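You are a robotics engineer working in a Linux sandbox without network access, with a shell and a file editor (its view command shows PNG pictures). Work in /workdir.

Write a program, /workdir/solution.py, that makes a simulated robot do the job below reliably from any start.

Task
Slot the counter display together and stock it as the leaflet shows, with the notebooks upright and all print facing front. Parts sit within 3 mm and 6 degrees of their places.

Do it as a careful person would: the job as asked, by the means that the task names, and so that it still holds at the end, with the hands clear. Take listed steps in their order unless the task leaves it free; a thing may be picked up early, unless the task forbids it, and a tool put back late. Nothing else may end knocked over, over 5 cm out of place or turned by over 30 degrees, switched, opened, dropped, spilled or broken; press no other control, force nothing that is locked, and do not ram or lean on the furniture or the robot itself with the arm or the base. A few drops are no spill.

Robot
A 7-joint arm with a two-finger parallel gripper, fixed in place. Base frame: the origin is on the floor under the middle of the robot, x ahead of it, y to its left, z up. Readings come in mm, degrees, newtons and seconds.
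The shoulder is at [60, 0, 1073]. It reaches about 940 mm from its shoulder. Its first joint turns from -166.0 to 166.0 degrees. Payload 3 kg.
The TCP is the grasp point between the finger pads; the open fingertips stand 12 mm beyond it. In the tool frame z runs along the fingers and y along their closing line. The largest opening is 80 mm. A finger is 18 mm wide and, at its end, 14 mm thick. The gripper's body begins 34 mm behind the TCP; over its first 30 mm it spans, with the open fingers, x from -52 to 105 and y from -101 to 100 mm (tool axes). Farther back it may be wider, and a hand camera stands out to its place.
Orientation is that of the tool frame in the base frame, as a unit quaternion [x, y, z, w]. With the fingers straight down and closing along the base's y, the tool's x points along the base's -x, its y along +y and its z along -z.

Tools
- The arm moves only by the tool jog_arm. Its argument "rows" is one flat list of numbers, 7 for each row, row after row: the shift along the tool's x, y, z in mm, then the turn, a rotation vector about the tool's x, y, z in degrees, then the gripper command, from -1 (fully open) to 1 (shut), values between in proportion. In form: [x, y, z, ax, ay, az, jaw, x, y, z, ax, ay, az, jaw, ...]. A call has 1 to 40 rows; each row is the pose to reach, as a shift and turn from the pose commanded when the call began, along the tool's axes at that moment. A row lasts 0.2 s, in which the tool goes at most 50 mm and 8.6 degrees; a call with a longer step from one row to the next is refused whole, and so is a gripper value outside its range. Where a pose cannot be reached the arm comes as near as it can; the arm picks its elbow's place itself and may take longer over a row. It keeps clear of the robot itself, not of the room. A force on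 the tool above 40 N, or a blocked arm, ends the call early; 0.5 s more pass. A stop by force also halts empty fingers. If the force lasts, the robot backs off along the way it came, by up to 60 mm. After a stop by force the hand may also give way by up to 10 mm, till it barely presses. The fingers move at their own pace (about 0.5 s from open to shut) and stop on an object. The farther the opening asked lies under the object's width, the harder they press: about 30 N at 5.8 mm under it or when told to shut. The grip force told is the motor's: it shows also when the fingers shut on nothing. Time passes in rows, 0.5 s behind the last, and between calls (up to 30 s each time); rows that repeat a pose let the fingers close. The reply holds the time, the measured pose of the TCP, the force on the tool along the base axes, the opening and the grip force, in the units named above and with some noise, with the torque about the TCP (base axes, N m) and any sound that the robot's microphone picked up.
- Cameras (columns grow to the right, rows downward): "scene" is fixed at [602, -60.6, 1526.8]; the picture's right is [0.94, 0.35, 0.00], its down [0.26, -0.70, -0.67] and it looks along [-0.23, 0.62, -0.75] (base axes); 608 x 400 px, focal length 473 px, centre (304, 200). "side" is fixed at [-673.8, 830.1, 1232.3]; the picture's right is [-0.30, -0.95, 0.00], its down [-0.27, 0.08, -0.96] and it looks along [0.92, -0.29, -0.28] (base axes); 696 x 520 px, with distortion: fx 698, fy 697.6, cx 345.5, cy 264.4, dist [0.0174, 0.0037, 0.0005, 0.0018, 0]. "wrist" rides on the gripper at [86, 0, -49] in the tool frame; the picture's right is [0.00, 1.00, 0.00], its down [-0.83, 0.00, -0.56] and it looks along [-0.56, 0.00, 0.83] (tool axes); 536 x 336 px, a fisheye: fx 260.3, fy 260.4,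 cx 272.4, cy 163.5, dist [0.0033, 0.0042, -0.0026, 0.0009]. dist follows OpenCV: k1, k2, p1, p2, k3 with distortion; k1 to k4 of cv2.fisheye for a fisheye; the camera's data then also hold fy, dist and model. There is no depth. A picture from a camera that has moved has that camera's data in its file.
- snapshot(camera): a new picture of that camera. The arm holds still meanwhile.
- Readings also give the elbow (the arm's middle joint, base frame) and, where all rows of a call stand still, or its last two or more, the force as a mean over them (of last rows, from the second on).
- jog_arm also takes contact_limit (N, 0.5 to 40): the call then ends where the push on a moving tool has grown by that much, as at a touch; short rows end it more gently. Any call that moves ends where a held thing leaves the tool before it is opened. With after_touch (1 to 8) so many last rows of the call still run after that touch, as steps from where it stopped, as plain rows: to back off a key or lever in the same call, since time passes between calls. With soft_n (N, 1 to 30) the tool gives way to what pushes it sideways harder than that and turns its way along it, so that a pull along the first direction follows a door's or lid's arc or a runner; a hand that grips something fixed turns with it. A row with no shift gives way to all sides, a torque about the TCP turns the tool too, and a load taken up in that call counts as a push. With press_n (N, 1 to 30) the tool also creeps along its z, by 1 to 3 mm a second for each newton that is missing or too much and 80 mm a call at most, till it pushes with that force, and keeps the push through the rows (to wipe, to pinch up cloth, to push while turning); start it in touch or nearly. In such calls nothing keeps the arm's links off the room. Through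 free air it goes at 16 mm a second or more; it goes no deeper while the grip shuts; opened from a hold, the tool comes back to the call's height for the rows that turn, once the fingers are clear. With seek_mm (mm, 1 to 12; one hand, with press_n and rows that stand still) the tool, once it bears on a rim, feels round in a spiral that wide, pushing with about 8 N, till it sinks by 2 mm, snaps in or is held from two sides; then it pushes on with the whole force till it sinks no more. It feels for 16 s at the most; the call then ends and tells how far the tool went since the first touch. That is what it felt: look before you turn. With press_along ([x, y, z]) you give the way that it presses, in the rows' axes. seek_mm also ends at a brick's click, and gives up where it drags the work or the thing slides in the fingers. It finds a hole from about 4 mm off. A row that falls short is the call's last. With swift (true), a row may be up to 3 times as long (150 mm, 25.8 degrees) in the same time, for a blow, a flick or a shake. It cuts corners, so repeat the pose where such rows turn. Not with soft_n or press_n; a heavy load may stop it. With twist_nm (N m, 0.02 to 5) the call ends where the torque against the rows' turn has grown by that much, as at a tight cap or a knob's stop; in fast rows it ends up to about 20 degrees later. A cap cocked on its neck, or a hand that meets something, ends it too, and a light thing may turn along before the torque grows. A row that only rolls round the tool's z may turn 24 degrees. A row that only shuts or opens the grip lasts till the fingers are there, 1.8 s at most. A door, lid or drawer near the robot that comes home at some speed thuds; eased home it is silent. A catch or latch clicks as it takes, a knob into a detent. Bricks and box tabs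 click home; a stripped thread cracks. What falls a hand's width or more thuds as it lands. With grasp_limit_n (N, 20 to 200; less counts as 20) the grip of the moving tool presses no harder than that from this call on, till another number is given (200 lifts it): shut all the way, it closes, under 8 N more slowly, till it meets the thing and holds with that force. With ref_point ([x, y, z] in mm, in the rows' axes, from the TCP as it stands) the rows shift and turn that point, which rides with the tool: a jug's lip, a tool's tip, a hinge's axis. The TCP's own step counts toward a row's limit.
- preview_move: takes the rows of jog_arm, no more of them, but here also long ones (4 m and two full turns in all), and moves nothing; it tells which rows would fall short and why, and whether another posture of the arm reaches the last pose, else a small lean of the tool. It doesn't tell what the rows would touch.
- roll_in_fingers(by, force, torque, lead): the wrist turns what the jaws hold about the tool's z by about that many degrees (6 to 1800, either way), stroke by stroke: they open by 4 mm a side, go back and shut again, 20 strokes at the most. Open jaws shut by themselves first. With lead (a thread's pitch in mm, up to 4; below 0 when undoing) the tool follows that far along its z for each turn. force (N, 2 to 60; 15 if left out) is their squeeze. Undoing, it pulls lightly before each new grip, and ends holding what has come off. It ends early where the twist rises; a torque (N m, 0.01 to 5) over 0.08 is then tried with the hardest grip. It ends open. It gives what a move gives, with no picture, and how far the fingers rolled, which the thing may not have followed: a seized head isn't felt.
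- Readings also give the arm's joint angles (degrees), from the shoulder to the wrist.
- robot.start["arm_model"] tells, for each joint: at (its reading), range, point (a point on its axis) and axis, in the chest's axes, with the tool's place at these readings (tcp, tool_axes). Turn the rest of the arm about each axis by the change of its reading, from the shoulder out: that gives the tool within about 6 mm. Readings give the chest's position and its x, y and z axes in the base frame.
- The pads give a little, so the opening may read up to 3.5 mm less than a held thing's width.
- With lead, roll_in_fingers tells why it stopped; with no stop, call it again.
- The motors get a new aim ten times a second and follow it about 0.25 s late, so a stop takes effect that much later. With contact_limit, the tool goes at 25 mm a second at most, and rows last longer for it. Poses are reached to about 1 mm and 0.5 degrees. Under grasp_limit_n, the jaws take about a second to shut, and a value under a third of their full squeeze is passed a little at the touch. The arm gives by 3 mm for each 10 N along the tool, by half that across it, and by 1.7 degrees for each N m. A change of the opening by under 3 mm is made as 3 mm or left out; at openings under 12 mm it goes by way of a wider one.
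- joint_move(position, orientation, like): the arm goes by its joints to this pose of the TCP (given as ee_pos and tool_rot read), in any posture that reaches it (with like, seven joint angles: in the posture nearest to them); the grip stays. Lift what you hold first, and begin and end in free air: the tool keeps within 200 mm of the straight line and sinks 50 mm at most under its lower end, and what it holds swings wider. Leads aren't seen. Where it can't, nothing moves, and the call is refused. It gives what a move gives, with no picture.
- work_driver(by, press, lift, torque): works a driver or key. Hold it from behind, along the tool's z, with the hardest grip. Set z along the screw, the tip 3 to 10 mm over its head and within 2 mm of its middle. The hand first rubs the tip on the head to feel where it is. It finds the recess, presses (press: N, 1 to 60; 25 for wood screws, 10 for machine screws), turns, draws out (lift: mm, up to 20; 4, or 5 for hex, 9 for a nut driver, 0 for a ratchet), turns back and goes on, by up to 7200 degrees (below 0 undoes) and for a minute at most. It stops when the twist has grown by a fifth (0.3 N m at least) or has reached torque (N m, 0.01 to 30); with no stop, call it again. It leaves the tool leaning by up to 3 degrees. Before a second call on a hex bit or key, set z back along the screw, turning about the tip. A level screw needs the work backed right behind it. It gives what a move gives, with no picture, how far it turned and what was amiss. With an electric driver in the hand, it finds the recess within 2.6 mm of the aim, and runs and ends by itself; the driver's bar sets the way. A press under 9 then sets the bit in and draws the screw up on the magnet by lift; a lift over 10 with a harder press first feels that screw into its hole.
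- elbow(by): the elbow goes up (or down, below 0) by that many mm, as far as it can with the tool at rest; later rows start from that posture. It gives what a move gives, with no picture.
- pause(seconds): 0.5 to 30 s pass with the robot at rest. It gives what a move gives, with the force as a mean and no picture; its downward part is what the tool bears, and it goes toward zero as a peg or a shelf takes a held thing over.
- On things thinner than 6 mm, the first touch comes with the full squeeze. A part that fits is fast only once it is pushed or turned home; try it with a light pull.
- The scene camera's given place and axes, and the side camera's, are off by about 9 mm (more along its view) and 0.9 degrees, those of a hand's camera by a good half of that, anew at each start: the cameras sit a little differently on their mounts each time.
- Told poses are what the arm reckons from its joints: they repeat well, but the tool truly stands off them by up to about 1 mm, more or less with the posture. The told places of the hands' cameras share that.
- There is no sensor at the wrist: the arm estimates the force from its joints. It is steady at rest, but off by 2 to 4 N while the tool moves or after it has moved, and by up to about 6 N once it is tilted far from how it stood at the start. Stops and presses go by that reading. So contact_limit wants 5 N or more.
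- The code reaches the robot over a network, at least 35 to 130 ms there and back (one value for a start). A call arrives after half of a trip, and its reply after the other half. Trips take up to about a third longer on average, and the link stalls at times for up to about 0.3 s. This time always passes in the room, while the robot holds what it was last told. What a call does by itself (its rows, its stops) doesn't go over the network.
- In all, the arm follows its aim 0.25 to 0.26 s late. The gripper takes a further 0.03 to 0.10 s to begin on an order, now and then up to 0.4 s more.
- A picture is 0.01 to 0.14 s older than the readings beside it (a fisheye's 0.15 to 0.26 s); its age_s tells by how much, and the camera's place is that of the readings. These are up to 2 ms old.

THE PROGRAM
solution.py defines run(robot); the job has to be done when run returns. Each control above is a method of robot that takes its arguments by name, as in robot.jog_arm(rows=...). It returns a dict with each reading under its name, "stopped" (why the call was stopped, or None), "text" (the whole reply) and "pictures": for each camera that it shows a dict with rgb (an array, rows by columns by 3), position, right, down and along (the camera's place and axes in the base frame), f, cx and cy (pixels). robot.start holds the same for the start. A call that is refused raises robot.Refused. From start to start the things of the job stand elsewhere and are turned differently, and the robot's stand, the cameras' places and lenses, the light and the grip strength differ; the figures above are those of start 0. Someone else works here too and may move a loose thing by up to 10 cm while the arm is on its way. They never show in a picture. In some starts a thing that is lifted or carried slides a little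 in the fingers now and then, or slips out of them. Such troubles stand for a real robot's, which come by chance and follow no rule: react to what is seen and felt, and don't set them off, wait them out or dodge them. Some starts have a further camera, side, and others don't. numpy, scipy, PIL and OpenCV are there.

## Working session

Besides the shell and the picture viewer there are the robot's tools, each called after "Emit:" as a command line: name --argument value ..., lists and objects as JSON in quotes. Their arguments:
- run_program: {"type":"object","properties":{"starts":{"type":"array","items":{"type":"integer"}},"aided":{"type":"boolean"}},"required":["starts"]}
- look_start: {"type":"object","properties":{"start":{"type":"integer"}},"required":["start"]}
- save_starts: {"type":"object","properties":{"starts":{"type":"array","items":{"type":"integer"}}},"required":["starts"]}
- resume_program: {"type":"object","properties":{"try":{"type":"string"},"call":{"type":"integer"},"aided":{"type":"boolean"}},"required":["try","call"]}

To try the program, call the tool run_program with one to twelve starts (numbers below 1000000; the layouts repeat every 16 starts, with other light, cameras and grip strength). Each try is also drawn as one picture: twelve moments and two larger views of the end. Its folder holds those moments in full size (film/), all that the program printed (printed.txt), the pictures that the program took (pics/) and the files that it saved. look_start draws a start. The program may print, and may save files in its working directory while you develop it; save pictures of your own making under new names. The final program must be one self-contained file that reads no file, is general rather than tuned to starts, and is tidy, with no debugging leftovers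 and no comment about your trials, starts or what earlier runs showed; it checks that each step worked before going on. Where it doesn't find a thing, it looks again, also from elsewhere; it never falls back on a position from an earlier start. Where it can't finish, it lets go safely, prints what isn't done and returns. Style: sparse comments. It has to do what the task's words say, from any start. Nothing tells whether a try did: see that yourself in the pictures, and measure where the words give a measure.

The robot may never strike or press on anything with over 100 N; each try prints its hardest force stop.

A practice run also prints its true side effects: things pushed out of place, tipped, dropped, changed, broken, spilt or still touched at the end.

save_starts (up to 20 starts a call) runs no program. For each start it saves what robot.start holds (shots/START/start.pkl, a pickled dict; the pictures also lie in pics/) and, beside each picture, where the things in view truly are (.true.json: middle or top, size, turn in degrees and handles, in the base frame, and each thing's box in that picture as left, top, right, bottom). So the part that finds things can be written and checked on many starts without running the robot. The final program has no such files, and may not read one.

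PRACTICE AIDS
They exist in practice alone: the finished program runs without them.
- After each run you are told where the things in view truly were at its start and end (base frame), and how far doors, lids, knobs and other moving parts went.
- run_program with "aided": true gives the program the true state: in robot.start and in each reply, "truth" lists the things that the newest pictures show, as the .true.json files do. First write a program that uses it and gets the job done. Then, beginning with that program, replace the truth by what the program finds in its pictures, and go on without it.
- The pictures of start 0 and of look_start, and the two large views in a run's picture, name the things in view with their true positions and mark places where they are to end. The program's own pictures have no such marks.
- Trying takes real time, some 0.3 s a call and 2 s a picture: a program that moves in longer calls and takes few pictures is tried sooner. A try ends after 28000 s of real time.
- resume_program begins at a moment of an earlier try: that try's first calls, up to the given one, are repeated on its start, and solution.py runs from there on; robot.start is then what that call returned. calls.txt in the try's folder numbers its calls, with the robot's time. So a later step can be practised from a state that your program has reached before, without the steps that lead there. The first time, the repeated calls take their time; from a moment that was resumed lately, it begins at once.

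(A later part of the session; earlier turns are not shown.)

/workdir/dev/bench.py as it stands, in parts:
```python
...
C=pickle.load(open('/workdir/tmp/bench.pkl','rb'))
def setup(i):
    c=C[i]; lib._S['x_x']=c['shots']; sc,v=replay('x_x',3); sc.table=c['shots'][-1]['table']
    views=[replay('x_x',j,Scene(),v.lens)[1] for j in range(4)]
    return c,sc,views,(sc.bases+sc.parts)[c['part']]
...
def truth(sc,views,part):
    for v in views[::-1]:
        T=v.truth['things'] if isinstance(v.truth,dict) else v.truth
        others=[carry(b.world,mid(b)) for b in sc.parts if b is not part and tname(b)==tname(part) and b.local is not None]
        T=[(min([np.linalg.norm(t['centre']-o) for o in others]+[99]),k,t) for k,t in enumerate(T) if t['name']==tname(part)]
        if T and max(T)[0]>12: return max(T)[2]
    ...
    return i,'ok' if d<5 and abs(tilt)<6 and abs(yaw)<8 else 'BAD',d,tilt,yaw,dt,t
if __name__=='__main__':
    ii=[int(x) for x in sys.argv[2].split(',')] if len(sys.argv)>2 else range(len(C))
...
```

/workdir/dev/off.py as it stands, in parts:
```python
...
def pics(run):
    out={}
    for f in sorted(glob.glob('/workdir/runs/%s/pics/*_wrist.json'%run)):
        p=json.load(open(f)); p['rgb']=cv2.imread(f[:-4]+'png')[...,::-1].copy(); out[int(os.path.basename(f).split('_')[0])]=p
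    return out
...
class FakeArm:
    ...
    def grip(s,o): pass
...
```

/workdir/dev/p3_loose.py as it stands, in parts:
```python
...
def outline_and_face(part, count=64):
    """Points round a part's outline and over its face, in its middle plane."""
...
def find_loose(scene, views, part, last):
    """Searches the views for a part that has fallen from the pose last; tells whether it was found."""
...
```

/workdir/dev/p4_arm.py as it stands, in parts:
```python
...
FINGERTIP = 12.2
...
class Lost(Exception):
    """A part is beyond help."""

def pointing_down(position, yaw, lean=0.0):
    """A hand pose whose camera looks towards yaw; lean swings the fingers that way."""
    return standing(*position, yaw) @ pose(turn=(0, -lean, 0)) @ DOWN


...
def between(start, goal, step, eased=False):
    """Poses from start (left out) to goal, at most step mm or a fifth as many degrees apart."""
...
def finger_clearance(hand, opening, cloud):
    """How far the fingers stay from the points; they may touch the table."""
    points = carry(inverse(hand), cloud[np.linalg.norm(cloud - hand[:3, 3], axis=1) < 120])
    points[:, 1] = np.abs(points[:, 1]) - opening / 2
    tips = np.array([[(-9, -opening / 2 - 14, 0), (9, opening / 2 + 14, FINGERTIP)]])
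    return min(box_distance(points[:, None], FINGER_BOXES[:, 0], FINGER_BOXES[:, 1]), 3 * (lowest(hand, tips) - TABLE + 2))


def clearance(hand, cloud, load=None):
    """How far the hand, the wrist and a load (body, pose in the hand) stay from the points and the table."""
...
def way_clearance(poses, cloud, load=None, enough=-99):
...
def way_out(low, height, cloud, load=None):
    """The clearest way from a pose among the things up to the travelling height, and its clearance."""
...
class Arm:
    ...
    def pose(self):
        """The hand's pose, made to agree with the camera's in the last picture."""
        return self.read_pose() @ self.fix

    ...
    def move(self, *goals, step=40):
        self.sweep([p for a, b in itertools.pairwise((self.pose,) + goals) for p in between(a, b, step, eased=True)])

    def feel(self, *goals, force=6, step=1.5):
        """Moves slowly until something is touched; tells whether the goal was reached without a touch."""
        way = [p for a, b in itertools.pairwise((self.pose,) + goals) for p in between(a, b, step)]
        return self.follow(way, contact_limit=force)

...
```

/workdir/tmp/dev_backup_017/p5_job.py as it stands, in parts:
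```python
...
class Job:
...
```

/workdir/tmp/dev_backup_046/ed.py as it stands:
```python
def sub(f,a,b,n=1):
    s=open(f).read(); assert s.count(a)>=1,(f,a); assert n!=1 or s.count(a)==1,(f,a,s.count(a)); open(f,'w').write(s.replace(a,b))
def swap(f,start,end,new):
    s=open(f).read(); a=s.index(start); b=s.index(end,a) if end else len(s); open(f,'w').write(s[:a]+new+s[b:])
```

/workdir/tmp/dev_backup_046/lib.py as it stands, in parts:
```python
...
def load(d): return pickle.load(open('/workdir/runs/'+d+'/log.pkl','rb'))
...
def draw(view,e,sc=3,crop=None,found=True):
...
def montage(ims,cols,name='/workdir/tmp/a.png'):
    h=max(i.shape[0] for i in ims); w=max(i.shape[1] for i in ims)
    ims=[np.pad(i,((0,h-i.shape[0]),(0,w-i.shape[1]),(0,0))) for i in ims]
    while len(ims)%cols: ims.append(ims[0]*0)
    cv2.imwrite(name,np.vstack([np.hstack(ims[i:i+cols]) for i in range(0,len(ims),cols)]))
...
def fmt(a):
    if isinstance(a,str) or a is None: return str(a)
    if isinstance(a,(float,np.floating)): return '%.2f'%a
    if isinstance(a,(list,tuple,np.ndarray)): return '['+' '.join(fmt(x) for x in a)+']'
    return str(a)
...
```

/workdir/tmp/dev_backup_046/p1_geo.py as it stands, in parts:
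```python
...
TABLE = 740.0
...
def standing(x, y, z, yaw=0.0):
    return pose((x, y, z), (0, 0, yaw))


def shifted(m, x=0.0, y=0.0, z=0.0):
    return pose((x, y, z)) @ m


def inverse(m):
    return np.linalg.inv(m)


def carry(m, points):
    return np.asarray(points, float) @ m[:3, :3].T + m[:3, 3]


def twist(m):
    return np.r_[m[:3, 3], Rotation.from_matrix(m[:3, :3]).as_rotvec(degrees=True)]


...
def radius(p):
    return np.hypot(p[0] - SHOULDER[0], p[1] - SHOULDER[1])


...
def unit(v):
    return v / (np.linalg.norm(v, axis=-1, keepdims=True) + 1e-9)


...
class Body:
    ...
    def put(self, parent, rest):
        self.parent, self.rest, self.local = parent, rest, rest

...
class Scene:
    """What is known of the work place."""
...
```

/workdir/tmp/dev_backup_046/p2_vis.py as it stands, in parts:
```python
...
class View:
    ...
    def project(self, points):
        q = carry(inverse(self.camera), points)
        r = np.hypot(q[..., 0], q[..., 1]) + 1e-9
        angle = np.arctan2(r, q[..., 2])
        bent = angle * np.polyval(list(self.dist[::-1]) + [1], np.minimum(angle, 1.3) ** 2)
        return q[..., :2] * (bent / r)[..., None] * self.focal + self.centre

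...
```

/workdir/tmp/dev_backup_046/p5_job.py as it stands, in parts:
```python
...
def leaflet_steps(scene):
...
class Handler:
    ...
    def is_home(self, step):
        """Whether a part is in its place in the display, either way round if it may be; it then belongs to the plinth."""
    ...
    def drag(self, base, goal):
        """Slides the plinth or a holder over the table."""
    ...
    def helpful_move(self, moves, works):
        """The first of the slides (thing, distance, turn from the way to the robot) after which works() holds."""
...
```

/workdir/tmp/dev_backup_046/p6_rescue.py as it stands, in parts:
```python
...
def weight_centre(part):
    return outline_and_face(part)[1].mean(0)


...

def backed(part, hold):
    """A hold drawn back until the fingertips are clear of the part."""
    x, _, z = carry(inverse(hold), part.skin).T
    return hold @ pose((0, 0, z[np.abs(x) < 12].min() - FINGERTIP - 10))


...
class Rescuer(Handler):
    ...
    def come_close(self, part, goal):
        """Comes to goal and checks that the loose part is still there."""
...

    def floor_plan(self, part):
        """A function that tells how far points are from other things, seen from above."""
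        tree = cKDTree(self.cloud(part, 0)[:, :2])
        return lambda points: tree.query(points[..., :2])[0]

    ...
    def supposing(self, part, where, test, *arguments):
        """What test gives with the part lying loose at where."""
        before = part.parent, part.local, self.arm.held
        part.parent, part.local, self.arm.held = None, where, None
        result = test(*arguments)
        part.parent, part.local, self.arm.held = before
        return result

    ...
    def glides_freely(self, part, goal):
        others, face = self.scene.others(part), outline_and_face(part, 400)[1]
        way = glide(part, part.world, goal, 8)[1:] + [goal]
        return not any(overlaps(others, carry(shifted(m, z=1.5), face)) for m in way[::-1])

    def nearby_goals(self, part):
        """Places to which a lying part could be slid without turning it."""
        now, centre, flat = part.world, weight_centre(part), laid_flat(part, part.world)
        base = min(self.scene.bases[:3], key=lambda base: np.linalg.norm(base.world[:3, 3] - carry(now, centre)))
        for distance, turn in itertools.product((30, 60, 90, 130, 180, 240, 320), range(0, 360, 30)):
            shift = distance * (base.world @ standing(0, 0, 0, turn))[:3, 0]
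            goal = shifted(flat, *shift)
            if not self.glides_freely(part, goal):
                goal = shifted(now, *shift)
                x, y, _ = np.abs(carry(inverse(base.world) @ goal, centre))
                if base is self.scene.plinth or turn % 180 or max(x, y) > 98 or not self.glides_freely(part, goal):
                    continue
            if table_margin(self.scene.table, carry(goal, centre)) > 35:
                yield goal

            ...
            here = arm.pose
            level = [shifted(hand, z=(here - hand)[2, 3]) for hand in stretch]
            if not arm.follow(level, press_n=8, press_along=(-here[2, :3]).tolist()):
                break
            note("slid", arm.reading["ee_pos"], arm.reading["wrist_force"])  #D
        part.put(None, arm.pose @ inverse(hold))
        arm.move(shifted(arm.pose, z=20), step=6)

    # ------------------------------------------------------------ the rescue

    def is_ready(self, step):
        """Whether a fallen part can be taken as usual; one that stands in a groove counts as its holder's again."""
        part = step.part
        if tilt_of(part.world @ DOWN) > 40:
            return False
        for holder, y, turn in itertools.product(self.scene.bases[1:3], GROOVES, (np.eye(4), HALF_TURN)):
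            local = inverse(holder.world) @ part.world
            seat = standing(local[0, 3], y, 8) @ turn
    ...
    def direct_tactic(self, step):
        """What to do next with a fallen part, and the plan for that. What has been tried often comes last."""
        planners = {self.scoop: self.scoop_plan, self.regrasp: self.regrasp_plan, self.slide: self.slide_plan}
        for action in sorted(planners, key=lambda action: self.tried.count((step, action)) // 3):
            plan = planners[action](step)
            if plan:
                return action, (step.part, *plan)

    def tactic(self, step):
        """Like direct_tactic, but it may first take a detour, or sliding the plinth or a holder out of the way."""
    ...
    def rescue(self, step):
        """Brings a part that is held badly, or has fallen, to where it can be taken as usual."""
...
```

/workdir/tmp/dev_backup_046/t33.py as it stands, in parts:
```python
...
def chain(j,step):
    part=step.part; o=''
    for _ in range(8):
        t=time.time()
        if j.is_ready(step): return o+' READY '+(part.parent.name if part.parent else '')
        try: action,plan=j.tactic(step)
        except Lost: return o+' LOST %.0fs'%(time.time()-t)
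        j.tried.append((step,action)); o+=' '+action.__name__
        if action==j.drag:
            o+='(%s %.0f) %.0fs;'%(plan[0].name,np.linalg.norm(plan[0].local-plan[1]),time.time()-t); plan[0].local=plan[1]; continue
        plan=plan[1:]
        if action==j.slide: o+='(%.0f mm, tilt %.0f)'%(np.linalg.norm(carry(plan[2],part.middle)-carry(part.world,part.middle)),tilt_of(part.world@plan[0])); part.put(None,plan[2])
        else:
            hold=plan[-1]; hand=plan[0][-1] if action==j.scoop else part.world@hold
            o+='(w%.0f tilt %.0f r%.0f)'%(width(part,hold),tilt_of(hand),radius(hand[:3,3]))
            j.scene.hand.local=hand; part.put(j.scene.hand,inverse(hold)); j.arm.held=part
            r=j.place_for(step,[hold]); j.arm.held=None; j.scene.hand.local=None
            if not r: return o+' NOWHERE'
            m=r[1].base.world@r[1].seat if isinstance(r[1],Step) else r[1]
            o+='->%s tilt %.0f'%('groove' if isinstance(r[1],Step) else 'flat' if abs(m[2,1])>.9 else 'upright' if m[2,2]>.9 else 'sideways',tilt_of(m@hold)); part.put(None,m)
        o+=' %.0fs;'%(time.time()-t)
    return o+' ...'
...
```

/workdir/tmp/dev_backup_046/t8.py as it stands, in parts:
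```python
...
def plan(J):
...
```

```bash
cd /workdir/dev; (nohup python bench.py polish > /workdir/tmp/bench_polish.txt 2>&1 &) ; cat mkres.py resume.txt; grep -n -E "X drop|trouble|loose|tactic|expected" /workdir/runs/040_start148/notes.txt | cut -c1-170 | head -30; grep -n -E "X drop|trouble|loose|tactic|expected|TRUTH.*black" /workdir/runs/038_start129/notes.txt | cut -c1-170 | tail -14
```

```text
# mkres.py RUN SHOT : writes resume.txt, which restores the program's state at that picture; prints the call to resume at
from lib import *
import base64
s=dict(shots(sys.argv[1])[int(sys.argv[2])]); [s.pop(k) for k in ('pic','truth')]
def plain(o):
    if isinstance(o,np.ndarray): return ('A',o.tolist())
    if isinstance(o,dict): return {k:plain(v) for k,v in o.items()}
    if isinstance(o,(list,tuple)): return [plain(v) for v in o]
    return float(o) if isinstance(o,np.floating) else o
s.pop('reading')
open('resume.txt','w').write('''
def x_unplain(o):
    if isinstance(o, tuple): return np.array(o[1])
    if isinstance(o, dict): return {k: x_unplain(v) for k, v in o.items()}
    return [x_unplain(v) for v in o] if isinstance(o, list) else o
X_STATE = x_unplain(%r)


def x_arm_init(self, robot):
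    self.robot, self.reading = robot, robot.start
    self.lens, self.fix, self.jaw = Lens(), np.eye(4), X_STATE['jaw']
    self.held = self.last_held = None
    self.mount, self.lens.local = X_STATE['mount'], X_STATE['lens']


def x_restore(self):
    sc = self.scene
    B = sc.bases + sc.parts + [sc.hand]
    for b, (p, l, r) in zip(B, X_STATE['state']):
        b.parent, b.local, b.rest = None if p is None else B[p], l, r
        if b.parent is sc.hand: self.arm.held = b
    sc.table, self.done = X_STATE['table'], [B[k] for k in X_STATE['done']]
    self.dragged = {B[k]: m for k, m in X_STATE['dragged'].items()}
    self.steps = [s for s in self.steps if s.part not in self.done]
    self.views = [self.arm.look()]
    self.arm.last_held = X_STATE.get('last_held')


Arm.__init__, Job.survey = x_arm_init, x_restore
'''%plain(s))
print('resume at call',s['call']-1)

def x_unplain(o):
    if isinstance(o, tuple): return np.array(o[1])
    if isinstance(o, dict): return {k: x_unplain(v) for k, v in o.items()}
    return [x_unplain(v) for v in o] if isinstance(o, list) else o
X_STATE = x_unplain({'last_held': None, 'mount': ('A', [[0.0005728758061510909, -0.8270549890893979, -0.5621207315476321, 85.9725234402455], [0.999999830838702, 0.00041720716726585894, 0.000405290940692374, 0.01774767588156334], [-0.00010067709646227499, -0.5621208686399347, 0.8270550881915951, -49.2150250802677], [0.0, 0.0, 0.0, 1.0]]), 'table': [('A', [[-0.7083398377245288, -0.7058715706786811, 0.0, 372.7272077938642], [0.7058715706786812, -0.7083398377245288, 0.0, 312.7272077938642], [0.0, 0.0, 1.0, 740.0], [0.0, 0.0, 0.0, 1.0]]), [-518.4141086576715, -556.9261590685315], [664.626855017533, 0]], 'done': [], 'dragged': {}, 'jaw': 1.0, 'hand': ('A', [[-0.7007344758211257, 0.7134181637885696, 0.0023912281863999294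, 379.04893398874725], [0.7134221688443247, 0.7007308111480922, 0.0022670044548275385, 448.0644302040255], [-5.82851112319807e-05, 0.003294523377280629, -0.9999945713445464, 892.4901945391051], [0.0, 0.0, 0.0, 1.0]]), 'opening': 4.0, 'lens': ('A', [[0.9999896997462893, -0.004489467197935035, -0.0006671473641642389, -2.7918376920592074], [0.004486218458763118, 0.9999784463380109, -0.004793819287219593, -0.4980445662433584], [0.0006886546791382548, 0.004790776940844859, 0.9999882870369217, 4.808995434973052], [0.0, 0.0, 0.0, 1.0]]), 'call': 33, 'state': [[None, ('A', [[0.7107839521257585, -0.7034103876119457, -3.1654847166012875e-07, 444.2127651896729], [0.7034103876117618, 0.7107839521258122, -5.318294444147457e-07, 518.5734000394914], [5.990919293651939e-07, 1.5535235120959704e-07, 0.9999999999998083, 740.0000307537213], [0.0, 0.0, 0.0, 1.0]]), None], [None, ('A', [[0.40946641691392593, 0.9123251906086726, 7.2047831586379e-07, 591.4057245844599], [-0.91232519060893, 0.4094664169139801, 7.733127765466274e-08, 334.96629404649394], [-2.244604018346625e-07, -6.889750780266636e-07, 0.999999999999737, 740.0000139524903], [0.0, 0.0, 0.0, 1.0]]), None], [None, ('A', [[0.9622239290036446, 0.27225927064617783, 1.48894587012407e-08, 303.73742350738087], [-0.27225927064617816, 0.962223929003644, 4.182273194662197e-08, 706.9222367495933], [-2.9403669560274307e-09, -4.429662662166102e-08, 0.9999999999999991, 740.0000005444687], [0.0, 0.0, 0.0, 1.0]]), None], [None, ('A', [[0.7057845117911086, 0.7084265825869227, 1.7810003772702113e-08, 605.0503085002384], [-0.7084265825869221, 0.7057845117911089, -3.452079400680954e-08, 703.0133349775656], [-3.7025472944145566e-08, 1.1747161636181958e-08, 0.9999999999999993, 740.000000803079], [0.0, 0.0, 0.0, 1.0]]), None], [15, ('A', [[0.9999971507296042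, -1.2246433097974831e-16, -0.002387159959687223, -8.059680313259086], [-1.2246467991473532e-16, -1.0, 0.0, 9.797174393178826e-16], [-0.002387159959687223, 2.9234278036836824e-19, -0.9999971507296044, 88.53368004483859], [0.0, 0.0, 0.0, 1.0]]), ('A', [[0.9999971507296042, -1.2246433097974831e-16, -0.002387159959687223, -8.059680313259086], [-1.2246467991473532e-16, -1.0, 0.0, 9.797174393178826e-16], [-0.002387159959687223, 2.9234278036836824e-19, -0.9999971507296044, 88.53368004483859], [0.0, 0.0, 0.0, 1.0]])], [1, ('A', [[0.9999999468984437, -3.3128865004181624e-05, 0.0003241999213619544, 58.19379249291084], [3.2195856270471946e-05, 0.9999958595765059, 0.0028774629923095313, -90.02270783417713], [-0.0003242939061200101, -0.0028774524016176935, 0.9999958075417815, 7.998550871243432], [0.0, 0.0, 0.0, 1.0]]), ('A', [[1.0, 0.0, 0.0, 58.0], [0.0, 1.0, 0.0, -90.0], [0.0, 0.0, 1.0, 8.0], [0.0, 0.0, 0.0, 1.0]])], [2, ('A', [[1.0, 0.0, 0.0, 0.0], [0.0, 1.0, 0.0, -90.0], [0.0, 0.0, 1.0, 8.0], [0.0, 0.0, 0.0, 1.0]]), ('A', [[1.0, 0.0, 0.0, 0.0], [0.0, 1.0, 0.0, -90.0], [0.0, 0.0, 1.0, 8.0], [0.0, 0.0, 0.0, 1.0]])], [2, ('A', [[1.0, 0.0, 0.0, 0.0], [0.0, 1.0, 0.0, -35.0], [0.0, 0.0, 1.0, 8.0], [0.0, 0.0, 0.0, 1.0]]), ('A', [[1.0, 0.0, 0.0, 0.0], [0.0, 1.0, 0.0, -35.0], [0.0, 0.0, 1.0, 8.0], [0.0, 0.0, 0.0, 1.0]])], [2, ('A', [[1.0, 0.0, 0.0, 0.0], [0.0, 1.0, 0.0, 25.0], [0.0, 0.0, 1.0, 8.0], [0.0, 0.0, 0.0, 1.0]]), ('A', [[1.0, 0.0, 0.0, 0.0], [0.0, 1.0, 0.0, 25.0], [0.0, 0.0, 1.0, 8.0], [0.0, 0.0, 0.0, 1.0]])], [1, ('A', [[0.9999996315932168, -0.0008559560536480259, -6.444117040152038e-05, 0.30737370228693706], [0.0008565372096629532, 0.9999532162727471, 0.009634916180059372, -35.6147394941316], [5.61910907726673e-05, -0.009634967826751184, 0.9999535810414093, 8.170909453520784],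 [0.0, 0.0, 0.0, 1.0]]), ('A', [[1.0, 0.0, 0.0, 0.0], [0.0, 1.0, 0.0, -35.0], [0.0, 0.0, 1.0, 8.0], [0.0, 0.0, 0.0, 1.0]])], [1, ('A', [[0.9999814195702295, 0.005275830265766662, -0.0030538712015120983, -56.33702126047675], [-0.005254345890659316, 0.9999616888149122, 0.0070009107757283235, 24.80080145448333], [0.003090689821045783, -0.006984734600199059, 0.9999708301340567, 8.23232074143117], [0.0, 0.0, 0.0, 1.0]]), ('A', [[1.0, 0.0, 0.0, -57.0], [0.0, 1.0, 0.0, 25.0], [0.0, 0.0, 1.0, 8.0], [0.0, 0.0, 0.0, 1.0]])], [1, ('A', [[0.9999993124405775, 0.00013119465967783336, 0.0011652923809408952, 55.75769527025574], [-0.0001392871225073203, 0.9999758581240861, 0.00694721297325462, 24.9400051330237], [-0.0011643528113550955, -0.006947370506855498, 0.9999751888549891, 8.001486505204394], [0.0, 0.0, 0.0, 1.0]]), ('A', [[1.0, 0.0, 0.0, 57.0], [0.0, 1.0, 0.0, 25.0], [0.0, 0.0, 1.0, 8.0], [0.0, 0.0, 0.0, 1.0]])], [1, ('A', [[0.9999737934191012, 0.00710796074468249, 0.0013745432205297461, -56.48794173183942], [-0.0070817900168914745, 0.999809479034386, -0.018189389301080047, 89.32618838297097], [-0.001503570806349918, 0.018179178392920894, 0.9998336145318324, 8.001445585107746], [0.0, 0.0, 0.0, 1.0]]), ('A', [[1.0, 0.0, 0.0, -57.0], [0.0, 1.0, 0.0, 90.0], [0.0, 0.0, 1.0, 8.0], [0.0, 0.0, 0.0, 1.0]])], [1, ('A', [[1.0000000000000004, -2.1372588170155953e-20, -6.185785920594028e-20, 56.99992550223847], [-1.318578208795125e-19, 1.0000000000000004, -1.1121435706085244e-19, 89.99930117433595], [1.0077237180745498e-19, -1.6195985806448832e-19, 1.0000000000000002, 8.000345055743807], [0.0, 0.0, 0.0, 1.0]]), ('A', [[1.0, 0.0, 0.0, 57.0], [0.0, 1.0, 0.0, 90.0], [0.0, 0.0, 1.0, 8.0], [0.0, 0.0, 0.0, 1.0]])], [2, ('A', [[1.0, 0.0, 0.0, 0.0], [0.0, 1.0, 0.0, 90.0], [0.0, 0.0, 1.0, 8.0], [0.0,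 0.0, 0.0, 1.0]]), ('A', [[1.0, 0.0, 0.0, 0.0], [0.0, 1.0, 0.0, 90.0], [0.0, 0.0, 1.0, 8.0], [0.0, 0.0, 0.0, 1.0]])], [None, ('A', [[-0.7007344758211257, 0.7134181637885696, 0.0023912281863999294, 379.04893398874725], [0.7134221688443247, 0.7007308111480922, 0.0022670044548275385, 448.0644302040255], [-5.82851112319807e-05, 0.003294523377280629, -0.9999945713445464, 892.4901945391051], [0.0, 0.0, 0.0, 1.0]]), None]]})


def x_arm_init(self, robot):
    self.robot, self.reading = robot, robot.start
    self.lens, self.fix, self.jaw = Lens(), np.eye(4), X_STATE['jaw']
    self.held = self.last_held = None
    self.mount, self.lens.local = X_STATE['mount'], X_STATE['lens']


def x_restore(self):
    sc = self.scene
    B = sc.bases + sc.parts + [sc.hand]
    for b, (p, l, r) in zip(B, X_STATE['state']):
        b.parent, b.local, b.rest = None if p is None else B[p], l, r
        if b.parent is sc.hand: self.arm.held = b
    sc.table, self.done = X_STATE['table'], [B[k] for k in X_STATE['done']]
    self.dragged = {B[k]: m for k, m in X_STATE['dragged'].items()}
    self.steps = [s for s in self.steps if s.part not in self.done]
    self.views = [self.arm.look()]
    self.arm.last_held = X_STATE.get('last_held')


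Arm.__init__, Job.survey = x_arm_init, x_restore
62:trouble the side board has slid in the fingers
83:expected 0.80 [-1.10 -2.47 0.17 -0.71 -0.03 -0.12]
144:X drop medium cross board [143.20 674.30 928.70] shot 34
145:trouble the medium cross board has slipped out of the fingers
159:loose 1.44 0.96 [-0.00 0.83 0.56] [147.60 715.19 783.74]
181:expected 0.76 [12.29 3.38 0.78 5.63 1.76 0.13]
198:expected 0.25 [3.24 -1.70 9.91 2.22 0.13 0.27]
203:loose 1.42 0.96 [-0.00 0.84 0.55] [172.79 706.06 783.61]
221:expected 0.35 [1.75 -0.42 9.99 -0.82 0.10 0.54]
226:loose 1.41 0.96 [-0.00 0.84 0.55] [185.65 703.68 783.45]
244:expected 0.44 [2.36 -0.33 7.55 0.26 0.50 0.17]
249:loose 1.41 0.96 [-0.00 0.84 0.55] [196.05 701.07 783.47]
268:expected 0.96 [11.58 -0.10 9.30 0.21 1.84 -0.12]
287:expected 0.96 [10.38 -0.04 7.94 0.01 2.44 0.34]
305:expected 0.36 [3.01 3.04 1.35 10.40 0.63 0.07]
310:loose 1.41 0.95 [-0.00 0.84 0.55] [238.54 688.75 783.50]
329:expected 0.28 [10.58 -0.72 11.82 1.60 2.58 0.94]
334:loose 1.41 0.96 [-0.00 0.84 0.54] [268.00 678.15 782.77]
353:expected 0.32 [-2.93 0.21 8.60 -0.40 0.40 -0.36]
358:loose 1.44 0.96 [-0.00 0.84 0.54] [245.92 709.77 783.33]
376:expected 0.96 [11.84 0.18 8.57 0.74 2.26 0.24]
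395:expected 0.95 [1.81 -1.23 7.20 0.12 3.18 1.05]
414:expected 0.26 [-7.14 0.56 9.25 1.81 -1.56 -0.29]
419:loose 1.45 0.96 [-0.00 0.84 0.55] [266.46 726.08 784.03]
439:expected 0.39 [-2.31 -1.56 12.62 1.03 -3.14 -2.33]
444:loose 1.48 0.96 [-0.00 0.84 0.55] [242.39 758.59 783.55]
463:expected 0.95 [4.25 -0.63 9.98 -0.52 4.50 1.79]
482:expected 0.96 [-10.99 -0.80 13.60 0.76 -5.48 -2.53]
504:expected 0.11 [3.55 -0.01 -10.76 -2.31 -8.96 4.76]
509:loose 1.46 0.96 [-0.00 0.83 0.55] [147.92 727.97 783.87]
481:X drop black notebook [507.00 401.60 1049.40] shot 62
482:trouble the black notebook has slipped out of the fingers
495:loose 1.77 0.86 [-0.00 1.00 0.00] [687.28 379.65 744.05]
521:expected 0.84 [1.91 0.33 -0.37 -0.47 -0.92 -0.40]
537:expected 0.87 [-1.54 0.35 -0.92 -0.05 0.03 0.67]
555:expected 0.85 [-19.46 0.18 2.30 0.22 17.35 -0.07]
559:TRUTH 91 black notebook off [-0.20 -0.10 0.30] tilt 90
575:expected 0.79 [-2.85 1.13 1.54 -0.05 0.52 -0.56]
590:trouble stopped in row 20: the held thing left the tool; the commanded pose is now the measured one
602:expected 0.03 [2.41 -5.22 -11.66 -4.00 -3.26 13.37]
623:loose 0.73 0.73 [-0.00 1.00 -0.00] [410.01 360.66 760.51]
626:trouble stopped in row 10: the held thing left the tool; the commanded pose is now the measured one
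638:expected 0.12 [-8.02 -1.01 1.79 -5.70 3.29 -11.35]
659:loose 0.89 0.89 [0.01 0.01 1.00] [420.02 340.33 825.94]
```

```bash
cd /workdir/dev; cat > t52.py <<'EOF'
from bench import *
ims=[]
for run in '038_start126 038_start135 039_start132 039_start135 039_start136 039_start137 039_start143 040_start137 040_start147 040_start126 035_start121 038_start129'.split():
    ii=[i for i,c in enumerate(C) if c['run']==run]
    if not ii: continue
    c,sc,views,part=setup(ii[-1]); t=truth(sc,views,part)
    v=views[1]; im=draw(v,None,1)
    if t:
        u=v.project(np.array(t['centre'])); cv2.circle(im,(int(536-u[0]),int(336-u[1])),6,(0,0,255),2); print(run,ii[-1],part.name,t['centre'],t['tilt'],'r',round(radius(t['centre'])))
    cv2.putText(im,run+' '+part.name,(5,20),0,.6,(0,255,255),2); ims.append(im[:,30:-30])
montage(ims,3)
EOF
python t52.py
```

```text
038_start126 39 red notebook [539.0, 488.0, 744.0] 90 r 684
038_start135 65 tall cross board [289.0, 610.0, 771.0] 74 r 652
039_start132 75 green notebook [785.0, 250.0, 817.0] 25 r 767
039_start135 79 low cross board [158.0, 685.0, 772.0] 0 r 692
039_start136 90 divider [131.0, 571.0, 748.0] 90 r 575
039_start137 93 tall cross board [115.0, 381.0, 742.0] 90 r 385
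039_start143 108 blue notebook [478.0, 575.0, 760.0] 90 r 711
040_start137 137 tall cross board [183.0, 501.0, 766.0] 90 r 516
040_start147 142 red notebook [823.0, 353.0, 769.0] 90 r 841
040_start126 128 medium cross board [308.0, 719.0, 784.0] 57 r 761
035_start121 29 red notebook [501.0, 465.0, 744.0] 90 r 641
038_start129 51 black notebook [637.0, -3.0, 744.0] 90 r 577
```

View /workdir/tmp/a.png

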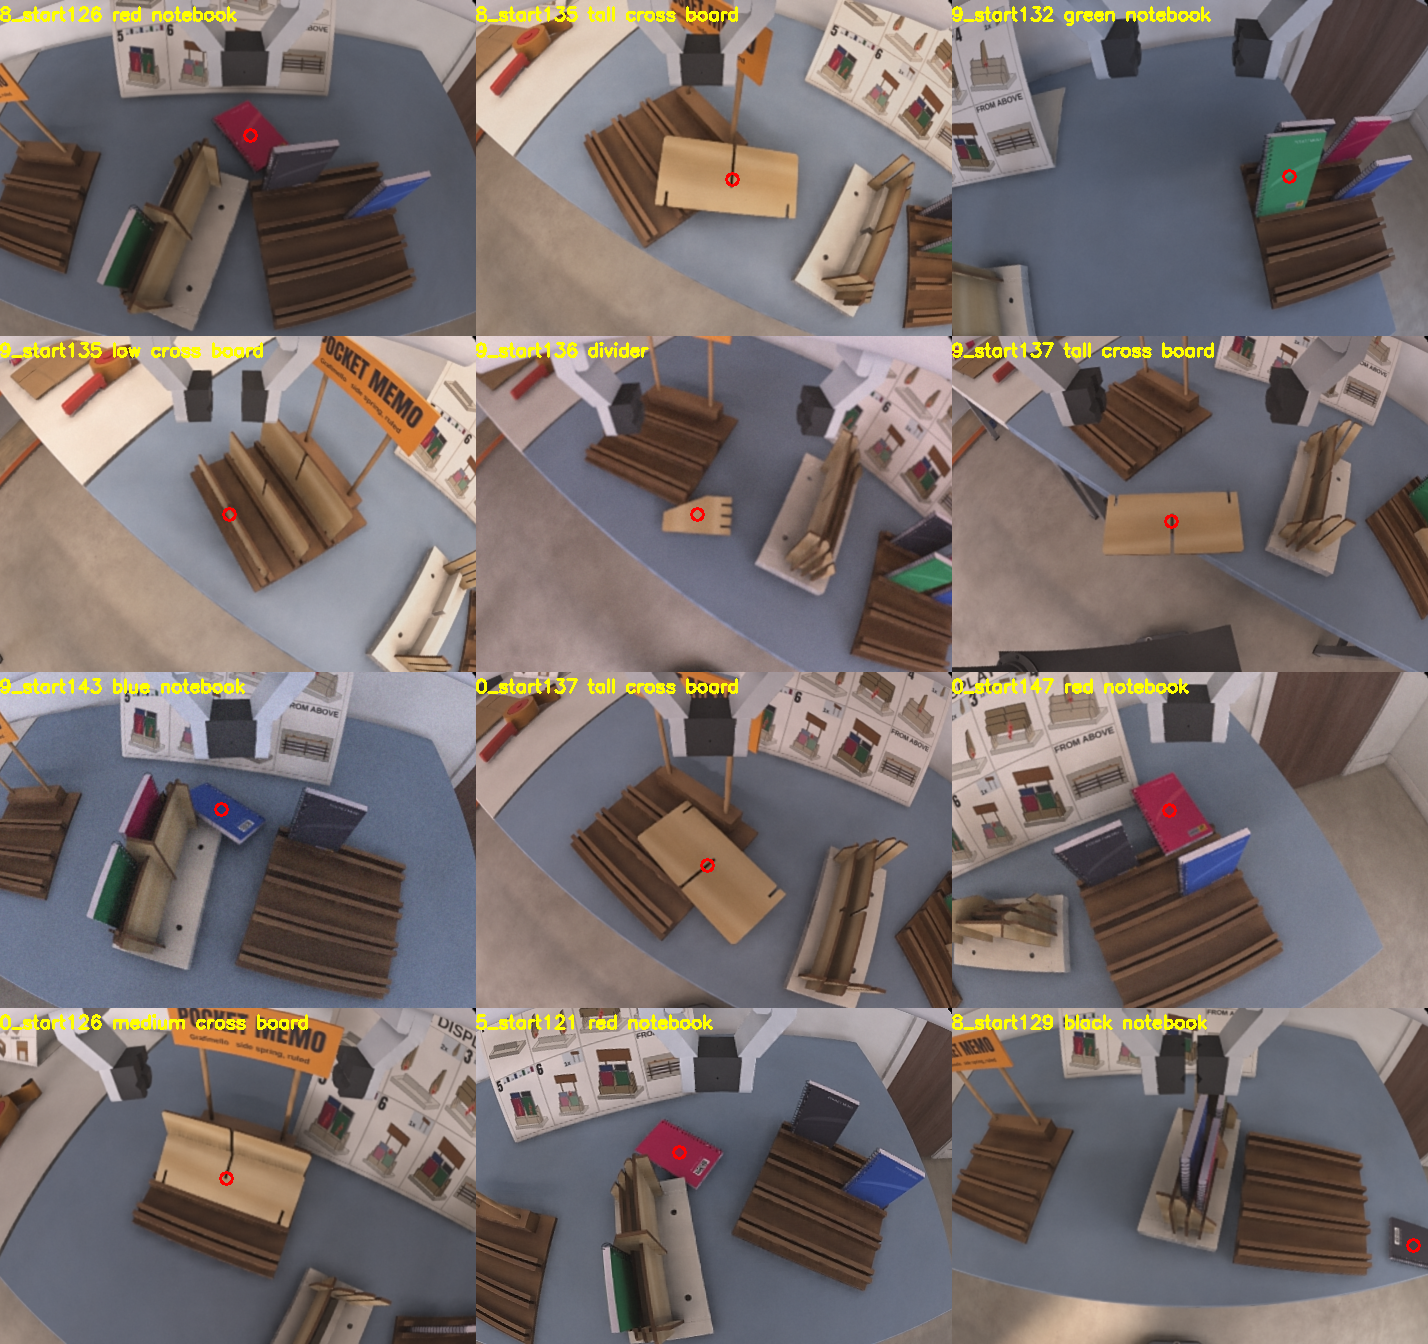

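```bash
cd /workdir/dev; cat /workdir/tmp/bench_polish.txt; cat > t53.py <<'EOF'
from bench import *
import lib; lib.DEBUG=False
def world(i):
    c,sc,views,part=setup(i); j=Job.__new__(Job); j.scene=sc; j.steps=leaflet_steps(sc); B=sc.bases+sc.parts
    f=Scene(); j.homes={p:(B[(f.bases+f.parts).index(q.parent)],q.rest) for p,q in zip(sc.parts,f.parts)}; j.homes[sc.boards[2]]=j.homes[sc.boards[0]]
    j.done=[B[k] for k in c['shots'][-1]['done']]; j.tried=[]; j.dragged={}
    j.arm=type('A',(),dict(held=None,pose=views[-1].hand))(); key='/workdir/tmp/w%d.pkl'%i
    if os.path.exists(key): part.put(None,pickle.load(open(key,'rb')))
    else: find_loose(sc,views,part,c['shots'][-1]['last_held']); pickle.dump(part.local,open(key,'wb'))
    return j,next(s for s in j.steps if s.part is part)
def tell(j,step):
    t=time.process_time()
    if j.is_home(step) or j.is_ready(step): return 'ready'
    try: a,plan=j.tactic(step)
    except Lost: return 'LOST %.0fs'%(time.process_time()-t)
    s=a.__name__
    if s=='slide': s+=' '+fmt((plan[-1]-step.part.world)[:3,3].round())
    if s=='drag': s+=' '+plan[0].name+fmt((plan[1]-plan[0].world)[:2,3].round())
    return s+' %.0fs'%(time.process_time()-t)
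def one(i):
    j,step=world(i)
    return i,C[i]['run'],step.part.name,tell(j,step) if step.part.local is not None else 'unseen'
if __name__=='__main__':
    for i in map(int,sys.argv[1].split(',')): print(*one(i),flush=True)
EOF
timeout 550 python t53.py 39,65,75,79,108,137,142,143,29
```

```text
39 038_start126 red notebook slide [25.00 -16.00 -4.00] 14s
65 038_start135 tall cross board drag board holder[-110.00 167.00] 86s
75 039_start132 green notebook LOST 16s
79 039_start135 low cross board regrasp 1s
```

```bash
cd /workdir/dev; for i in $(seq 50); do [ -s /workdir/tmp/bench_polish.txt ] && break; sleep 10; done; cat /workdir/tmp/bench_polish.txt
```

```text
9 035_start115 84 first header none [None None None] (21.0, 89)
17 035_start118 114 first header none [None None None] (5.0, 90)
44 038_start127 92  red notebook BAD [115.09 90.00 0.36] (811.0, 0)
50 038_start129 102  black notebook none [None None None] (1013.0, 8)
51 038_start129 106  black notebook none [None None None] (744.0, 90)
152 040_start148 136  medium cross board none [None None None] (784.0, 57)
{'ok': 156, 'BAD': 1, 'none': 5, '?': 0} cpu 7.0 max 13.2
```

```bash
cd /workdir/dev; grep -n -E "trouble|loose|expected|X drop" /workdir/runs/034_start105/notes.txt | cut -c1-150 | head -12; cat > t54.py <<'EOF'
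from off import *
import re
ims=[]
for run in ('046_start3018','048_start3025','046_start3012','046_start3016'):
    P=pics(run); ks=sorted(P); z=np.array([P[k]['position'][2] for k in ks]); al=np.array([P[k]['along'][2] for k in ks])
    hits=[i for i in range(9,len(ks)-3) if np.all(np.abs(z[i:i+4]-1105)<4)]
    print(run,[(i,ks[i]) for i in hits])
    for i in hits[:1]:
        for j in (i-1,i,i+1): 
            im=P[ks[j]]['rgb'][::-1,::-1,::-1][:,30:-30].copy(); cv2.putText(im,'%s %d'%(run[-4:],j),(5,20),0,.6,(0,255,255),2); ims.append(im)
montage(ims[:6],3)
EOF
python t54.py
```

```text
76:trouble the low cross board has slipped out of the fingers
87:loose 0.82 0.67 [0.00 0.00 1.00] [61.60 575.80 770.15]
300:trouble the low cross board has slipped out of the fingers
311:loose 1.70 0.95 [-0.00 0.98 -0.18] [28.75 554.00 747.02]
330:expected 0.91 [9.68 -6.81 -5.97 -10.56 1.07 -0.13]
338:trouble the low cross board is not where it was
345:expected 0.95 [-0.13 0.59 -0.14 -0.03 0.04 -0.05]
360:expected 0.82 [1.31 0.30 0.68 -1.31 0.67 -0.06]
368:trouble the low cross board is not where it was
375:expected 0.82 [-0.38 0.93 0.05 -0.70 -0.02 0.05]
424:expected 0.88 [-2.04 0.58 0.49 0.08 -0.10 -0.08]
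464:trouble the medium cross board has slipped out of the fingers
046_start3018 [(20, 120), (29, 165)]
048_start3025 [(55, 322), (61, 348), (70, 388)]
046_start3012 [(14, 92)]
046_start3016 [(29, 176)]
```

View /workdir/tmp/a.png

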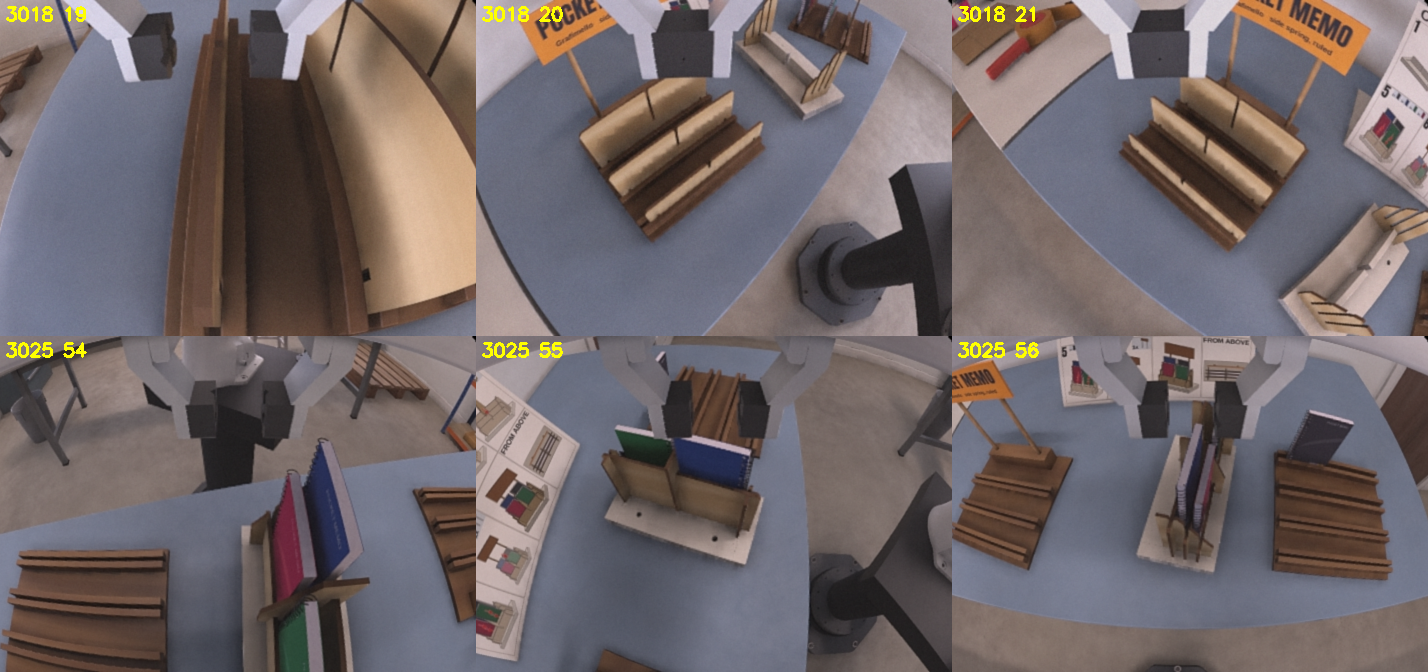

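```bash
cd /workdir/dev; grep -n "def direct_tactic" -A62 p6_rescue.py | grep -n "#D"; python - <<'EOF'
from ed import *
f='p6_rescue.py'
sub(f,'''def backed(part, hold):''','''def push_holds(part, way):
    """Poses of the shut hand, with the fingertips just behind the edge of a part that is to be pushed along way."""
    outline, body = carry(part.world, outline_and_face(part, 400)[0]), carry(part.world, part.skin)
    heights = np.arange(outline[:, 2].min() + 12, outline[:, 2].max() - 6, 10)
    for height, back, aside, yaw in itertools.product(heights, (0, 20, 40), (0, 20, -20), range(0, 360, 90)):
        rim = outline[np.abs(outline[:, 2] - height) < 2]
        behind = standing(*rim[(rim @ way).argmin()] - 22 * way, np.degrees(np.arctan2(way[1], way[0])))
        hand = behind @ pose(turn=(aside, -back, 0)) @ pointing_down((0, 0, FINGERTIP - 6), yaw)
        if finger_clearance(hand, 0, body) > 3 and clearance(shifted(hand, *12 * way), body) > 2:
            yield hand


def backed(part, hold):''')
sub(f,'''    # ------------------------------------------------------------ the rescue
''','''    # ------------------------------------------------------------ a part that leans on a neighbour

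    def push_plan(self, step):
        """How to push a leaning part along by its edge until it juts out far enough to be taken."""
        part, cloud = step.part, self.cloud(step.part, 0)
        if not 0.15 < abs(part.world[2, 1]) < 0.95:
            return None
        level = unit(np.cross(part.world[:3, 1], (0, 0, 1)))
        for distance, way in itertools.product((28, 45), (level, -level)):
            goal = shifted(part.world, *distance * way)
            if not self.glides_freely(part, goal) or not self.supposing(part, goal, self.regrasp_plan, step):
                continue
            for start in push_holds(part, way):
                hands = [shifted(start, z=40), start, shifted(start, *(distance + 10) * way)]
                if (min(finger_clearance(hand, 0, cloud) for hand in between(*hands[1:], 8) + hands) > 2
                        and way_clearance(hands, cloud, enough=2) > 2 and way_out(hands[0], self.height(), self.cloud())[1] > 1):
                    return hands, goal

    def push(self, part, hands, goal):
        self.arm.grip(0)
        self.come_close(part, hands[0])
        self.arm.feel(*hands[1:], force=8, step=3)
        part.put(None, goal)
        self.arm.move(*hands[1::-1], step=8)

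    # ------------------------------------------------------------ the rescue
''')
sub(f,'''planners = {self.scoop: self.scoop_plan, self.regrasp: self.regrasp_plan, self.slide: self.slide_plan}''',
'''planners = {self.scoop: self.scoop_plan, self.regrasp: self.regrasp_plan,
                    self.push: self.push_plan, self.slide: self.slide_plan}''')
EOF
grep -n "    def tactic" -A48 p6_rescue.py; grep -n "def look_round" -A5 p5_job.py
```

```text
37:522-                note("plan", "ready", part.parent and part.parent.name, part.world[2, :3])  #D
42:527-            note("plan", action.__name__, part.world[2, :3], carry(part.world, part.middle), twist(plan[1]) if action != self.scoop else "")  #D
532:    def tactic(self, step):
533-        """Like direct_tactic, but it may first take a detour, or sliding the plinth or a holder out of the way."""
534-        part = step.part
535-        unjam(self.scene, part)
536-        tactic = self.direct_tactic(step)
537-        if tactic:
538-            return tactic
539-        for plan in self.slides(part, self.nearby_goals(part)):
540-            if self.supposing(part, plan[-1], self.direct_tactic, step):
541-                return self.slide, (part, *plan)
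542-        aloft = carry(part.world, part.corners)[:, 2].min() > TABLE + 4
543-        bases = [base for base in self.scene.bases[:3] if not (aloft and np.linalg.norm((base.world - part.world)[:2, 3]) < 150)]
544-        moves = sorted(itertools.product(bases, (70, 130, 200), range(0, 360, 45)), key=lambda move: move[1])
545-        move = self.helpful_move(moves, lambda: self.direct_tactic(step))
546-        if move:
547-            return self.drag, move
548-        raise Lost(f"the {part.name} has fallen where the fingers cannot take it")
549-
550-    def rescue(self, step):
551-        """Brings a part that is held badly, or has fallen, to where it can be taken as usual."""
552-        part = step.part
553-        while sum(other is step for other, _ in self.tried) < 20:
554-            if self.arm.held:
555-                self.put_down(step)
556-                if part.parent is step.base:
557-                    return
558-            self.find_fallen(part)
559-            if self.is_home(step) or self.is_ready(step):
560-                note("plan", "ready", part.parent and part.parent.name, part.world[2, :3])  #D
561-                return
562-            if not self.tried:
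563-                self.survey_edge()
564-            action, plan = self.tactic(step)
565-            note("plan", action.__name__, part.world[2, :3], carry(part.world, part.middle), twist(plan[1]) if action != self.scoop else "")  #D
566-            self.tried.append((step, action))
567-            action(*plan)
568-        raise Lost(f"the {part.name} does not stand up")
97:    def look_round(self, centre, stations=WIDE):
98-        """Pictures of a place on the table from all sides."""
99-        return [self.look_from(pointing_down(carry(standing(*centre[:2], TABLE, yaw), (-back, 0, z)), yaw, -8))
100-                for turn, back, z in stations for yaw in [bearing(centre) + turn]]
101-
102-    def survey(self):
```

```bash
cd /workdir/dev; python - <<'EOF'
from ed import *
f='p6_rescue.py'
swap(f,'''        aloft = carry(part.world, part.corners)''','''    def rescue(self''','''        moves = sorted(itertools.product(self.scene.bases[:3], (70, 130, 200), range(0, 360, 45)), key=lambda move: move[1])
        with self.riding(part):
            move = self.helpful_move(moves, lambda: self.supposing(part, part.world, self.direct_tactic, step))
        if move:
            return self.make_way, (part, *move)
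        if self.tried.count((step, self.forget)) < 2:
            return self.forget, (part,)
        raise Lost(f"the {part.name} has fallen where the fingers cannot take it")

    @contextlib.contextmanager
    def riding(self, part):
        """Meanwhile a part that rests on the plinth or a holder moves along with it."""
        if carry(part.world, part.corners)[:, 2].min() > TABLE + 4:
            base = self.nearest_base(part)
            part.put(base, inverse(base.world) @ part.world)
        try:
            yield
        finally:
            part.put(None, part.world)

    def make_way(self, part, base, goal):
        with self.riding(part):
            self.drag(base, goal)

    def forget(self, part):
        """Has a part searched for anew, in case it was misjudged."""
        self.arm.last_held = part.world
        part.put(None, None)

''')
sub(f,'''        base = min(self.scene.bases[:3], key=lambda base: np.linalg.norm(base.world[:3, 3] - carry(now, centre)))
''','''        base = self.nearest_base(part)
''')
sub(f,'''    def floor_plan(self, part):''','''    def nearest_base(self, part):
        centre = carry(part.world, weight_centre(part))
        return min(self.scene.bases[:3], key=lambda base: np.linalg.norm(base.world[:3, 3] - centre))

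    def floor_plan(self, part):''')
sub(f,''', twist(plan[1]) if action != self.scoop else "")  #D''',''', (plan[-1] - part.world)[:3, 3] if action in (self.slide, self.push) else "")  #D''')
EOF
grep -n "def handle" -A40 p5_job.py | head -24
```

```text
526:    def handle(self, base, goal):
527-        """The hold, on the plinth's riser or a holder's rails, with most room for sliding it to goal; and that room."""
528-        if base is self.scene.plinth:
529-            holds = [grasp(x * side, 42, side, -4.5) for x in (-20, 20) for side in (1, -1)]
530-        else:
531-            holds = [grasp(x, 23, side, y) for y in (-90, -35) for x in (0, -70, 70) for side in (1, -1)]
532-        start, gaps = base.local, np.full(len(holds), 10.0)
533-        for base.local in (goal, start):
534-            cloud = self.cloud()
535-            for k, hold in enumerate(holds):
536-                hand = base.world @ hold
537-                gaps[k] = min(gaps[k], way_clearance([hand, shifted(hand, z=40)], cloud, enough=0))
538-                if gaps[k] > 0:
539-                    gaps[k] = min(gaps[k], way_out(shifted(hand, z=40), self.height(), cloud)[1])
540-        return holds[gaps.argmax()], gaps.max()
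541-
542-    def drag(self, base, goal):
543-        """Slides the plinth or a holder over the table."""
544-        arm, width = self.arm, 10 if base is self.scene.plinth else 21
545-        hold, gap = self.handle(base, goal)
546-        note("drag", base.name, (goal - base.local)[:2, 3], twist(hold), gap)  #D
547-        if gap < 1:
548-            raise Trouble(f"there is no room to move the {base.name}")
549-        arm.grip(width + 15)
```

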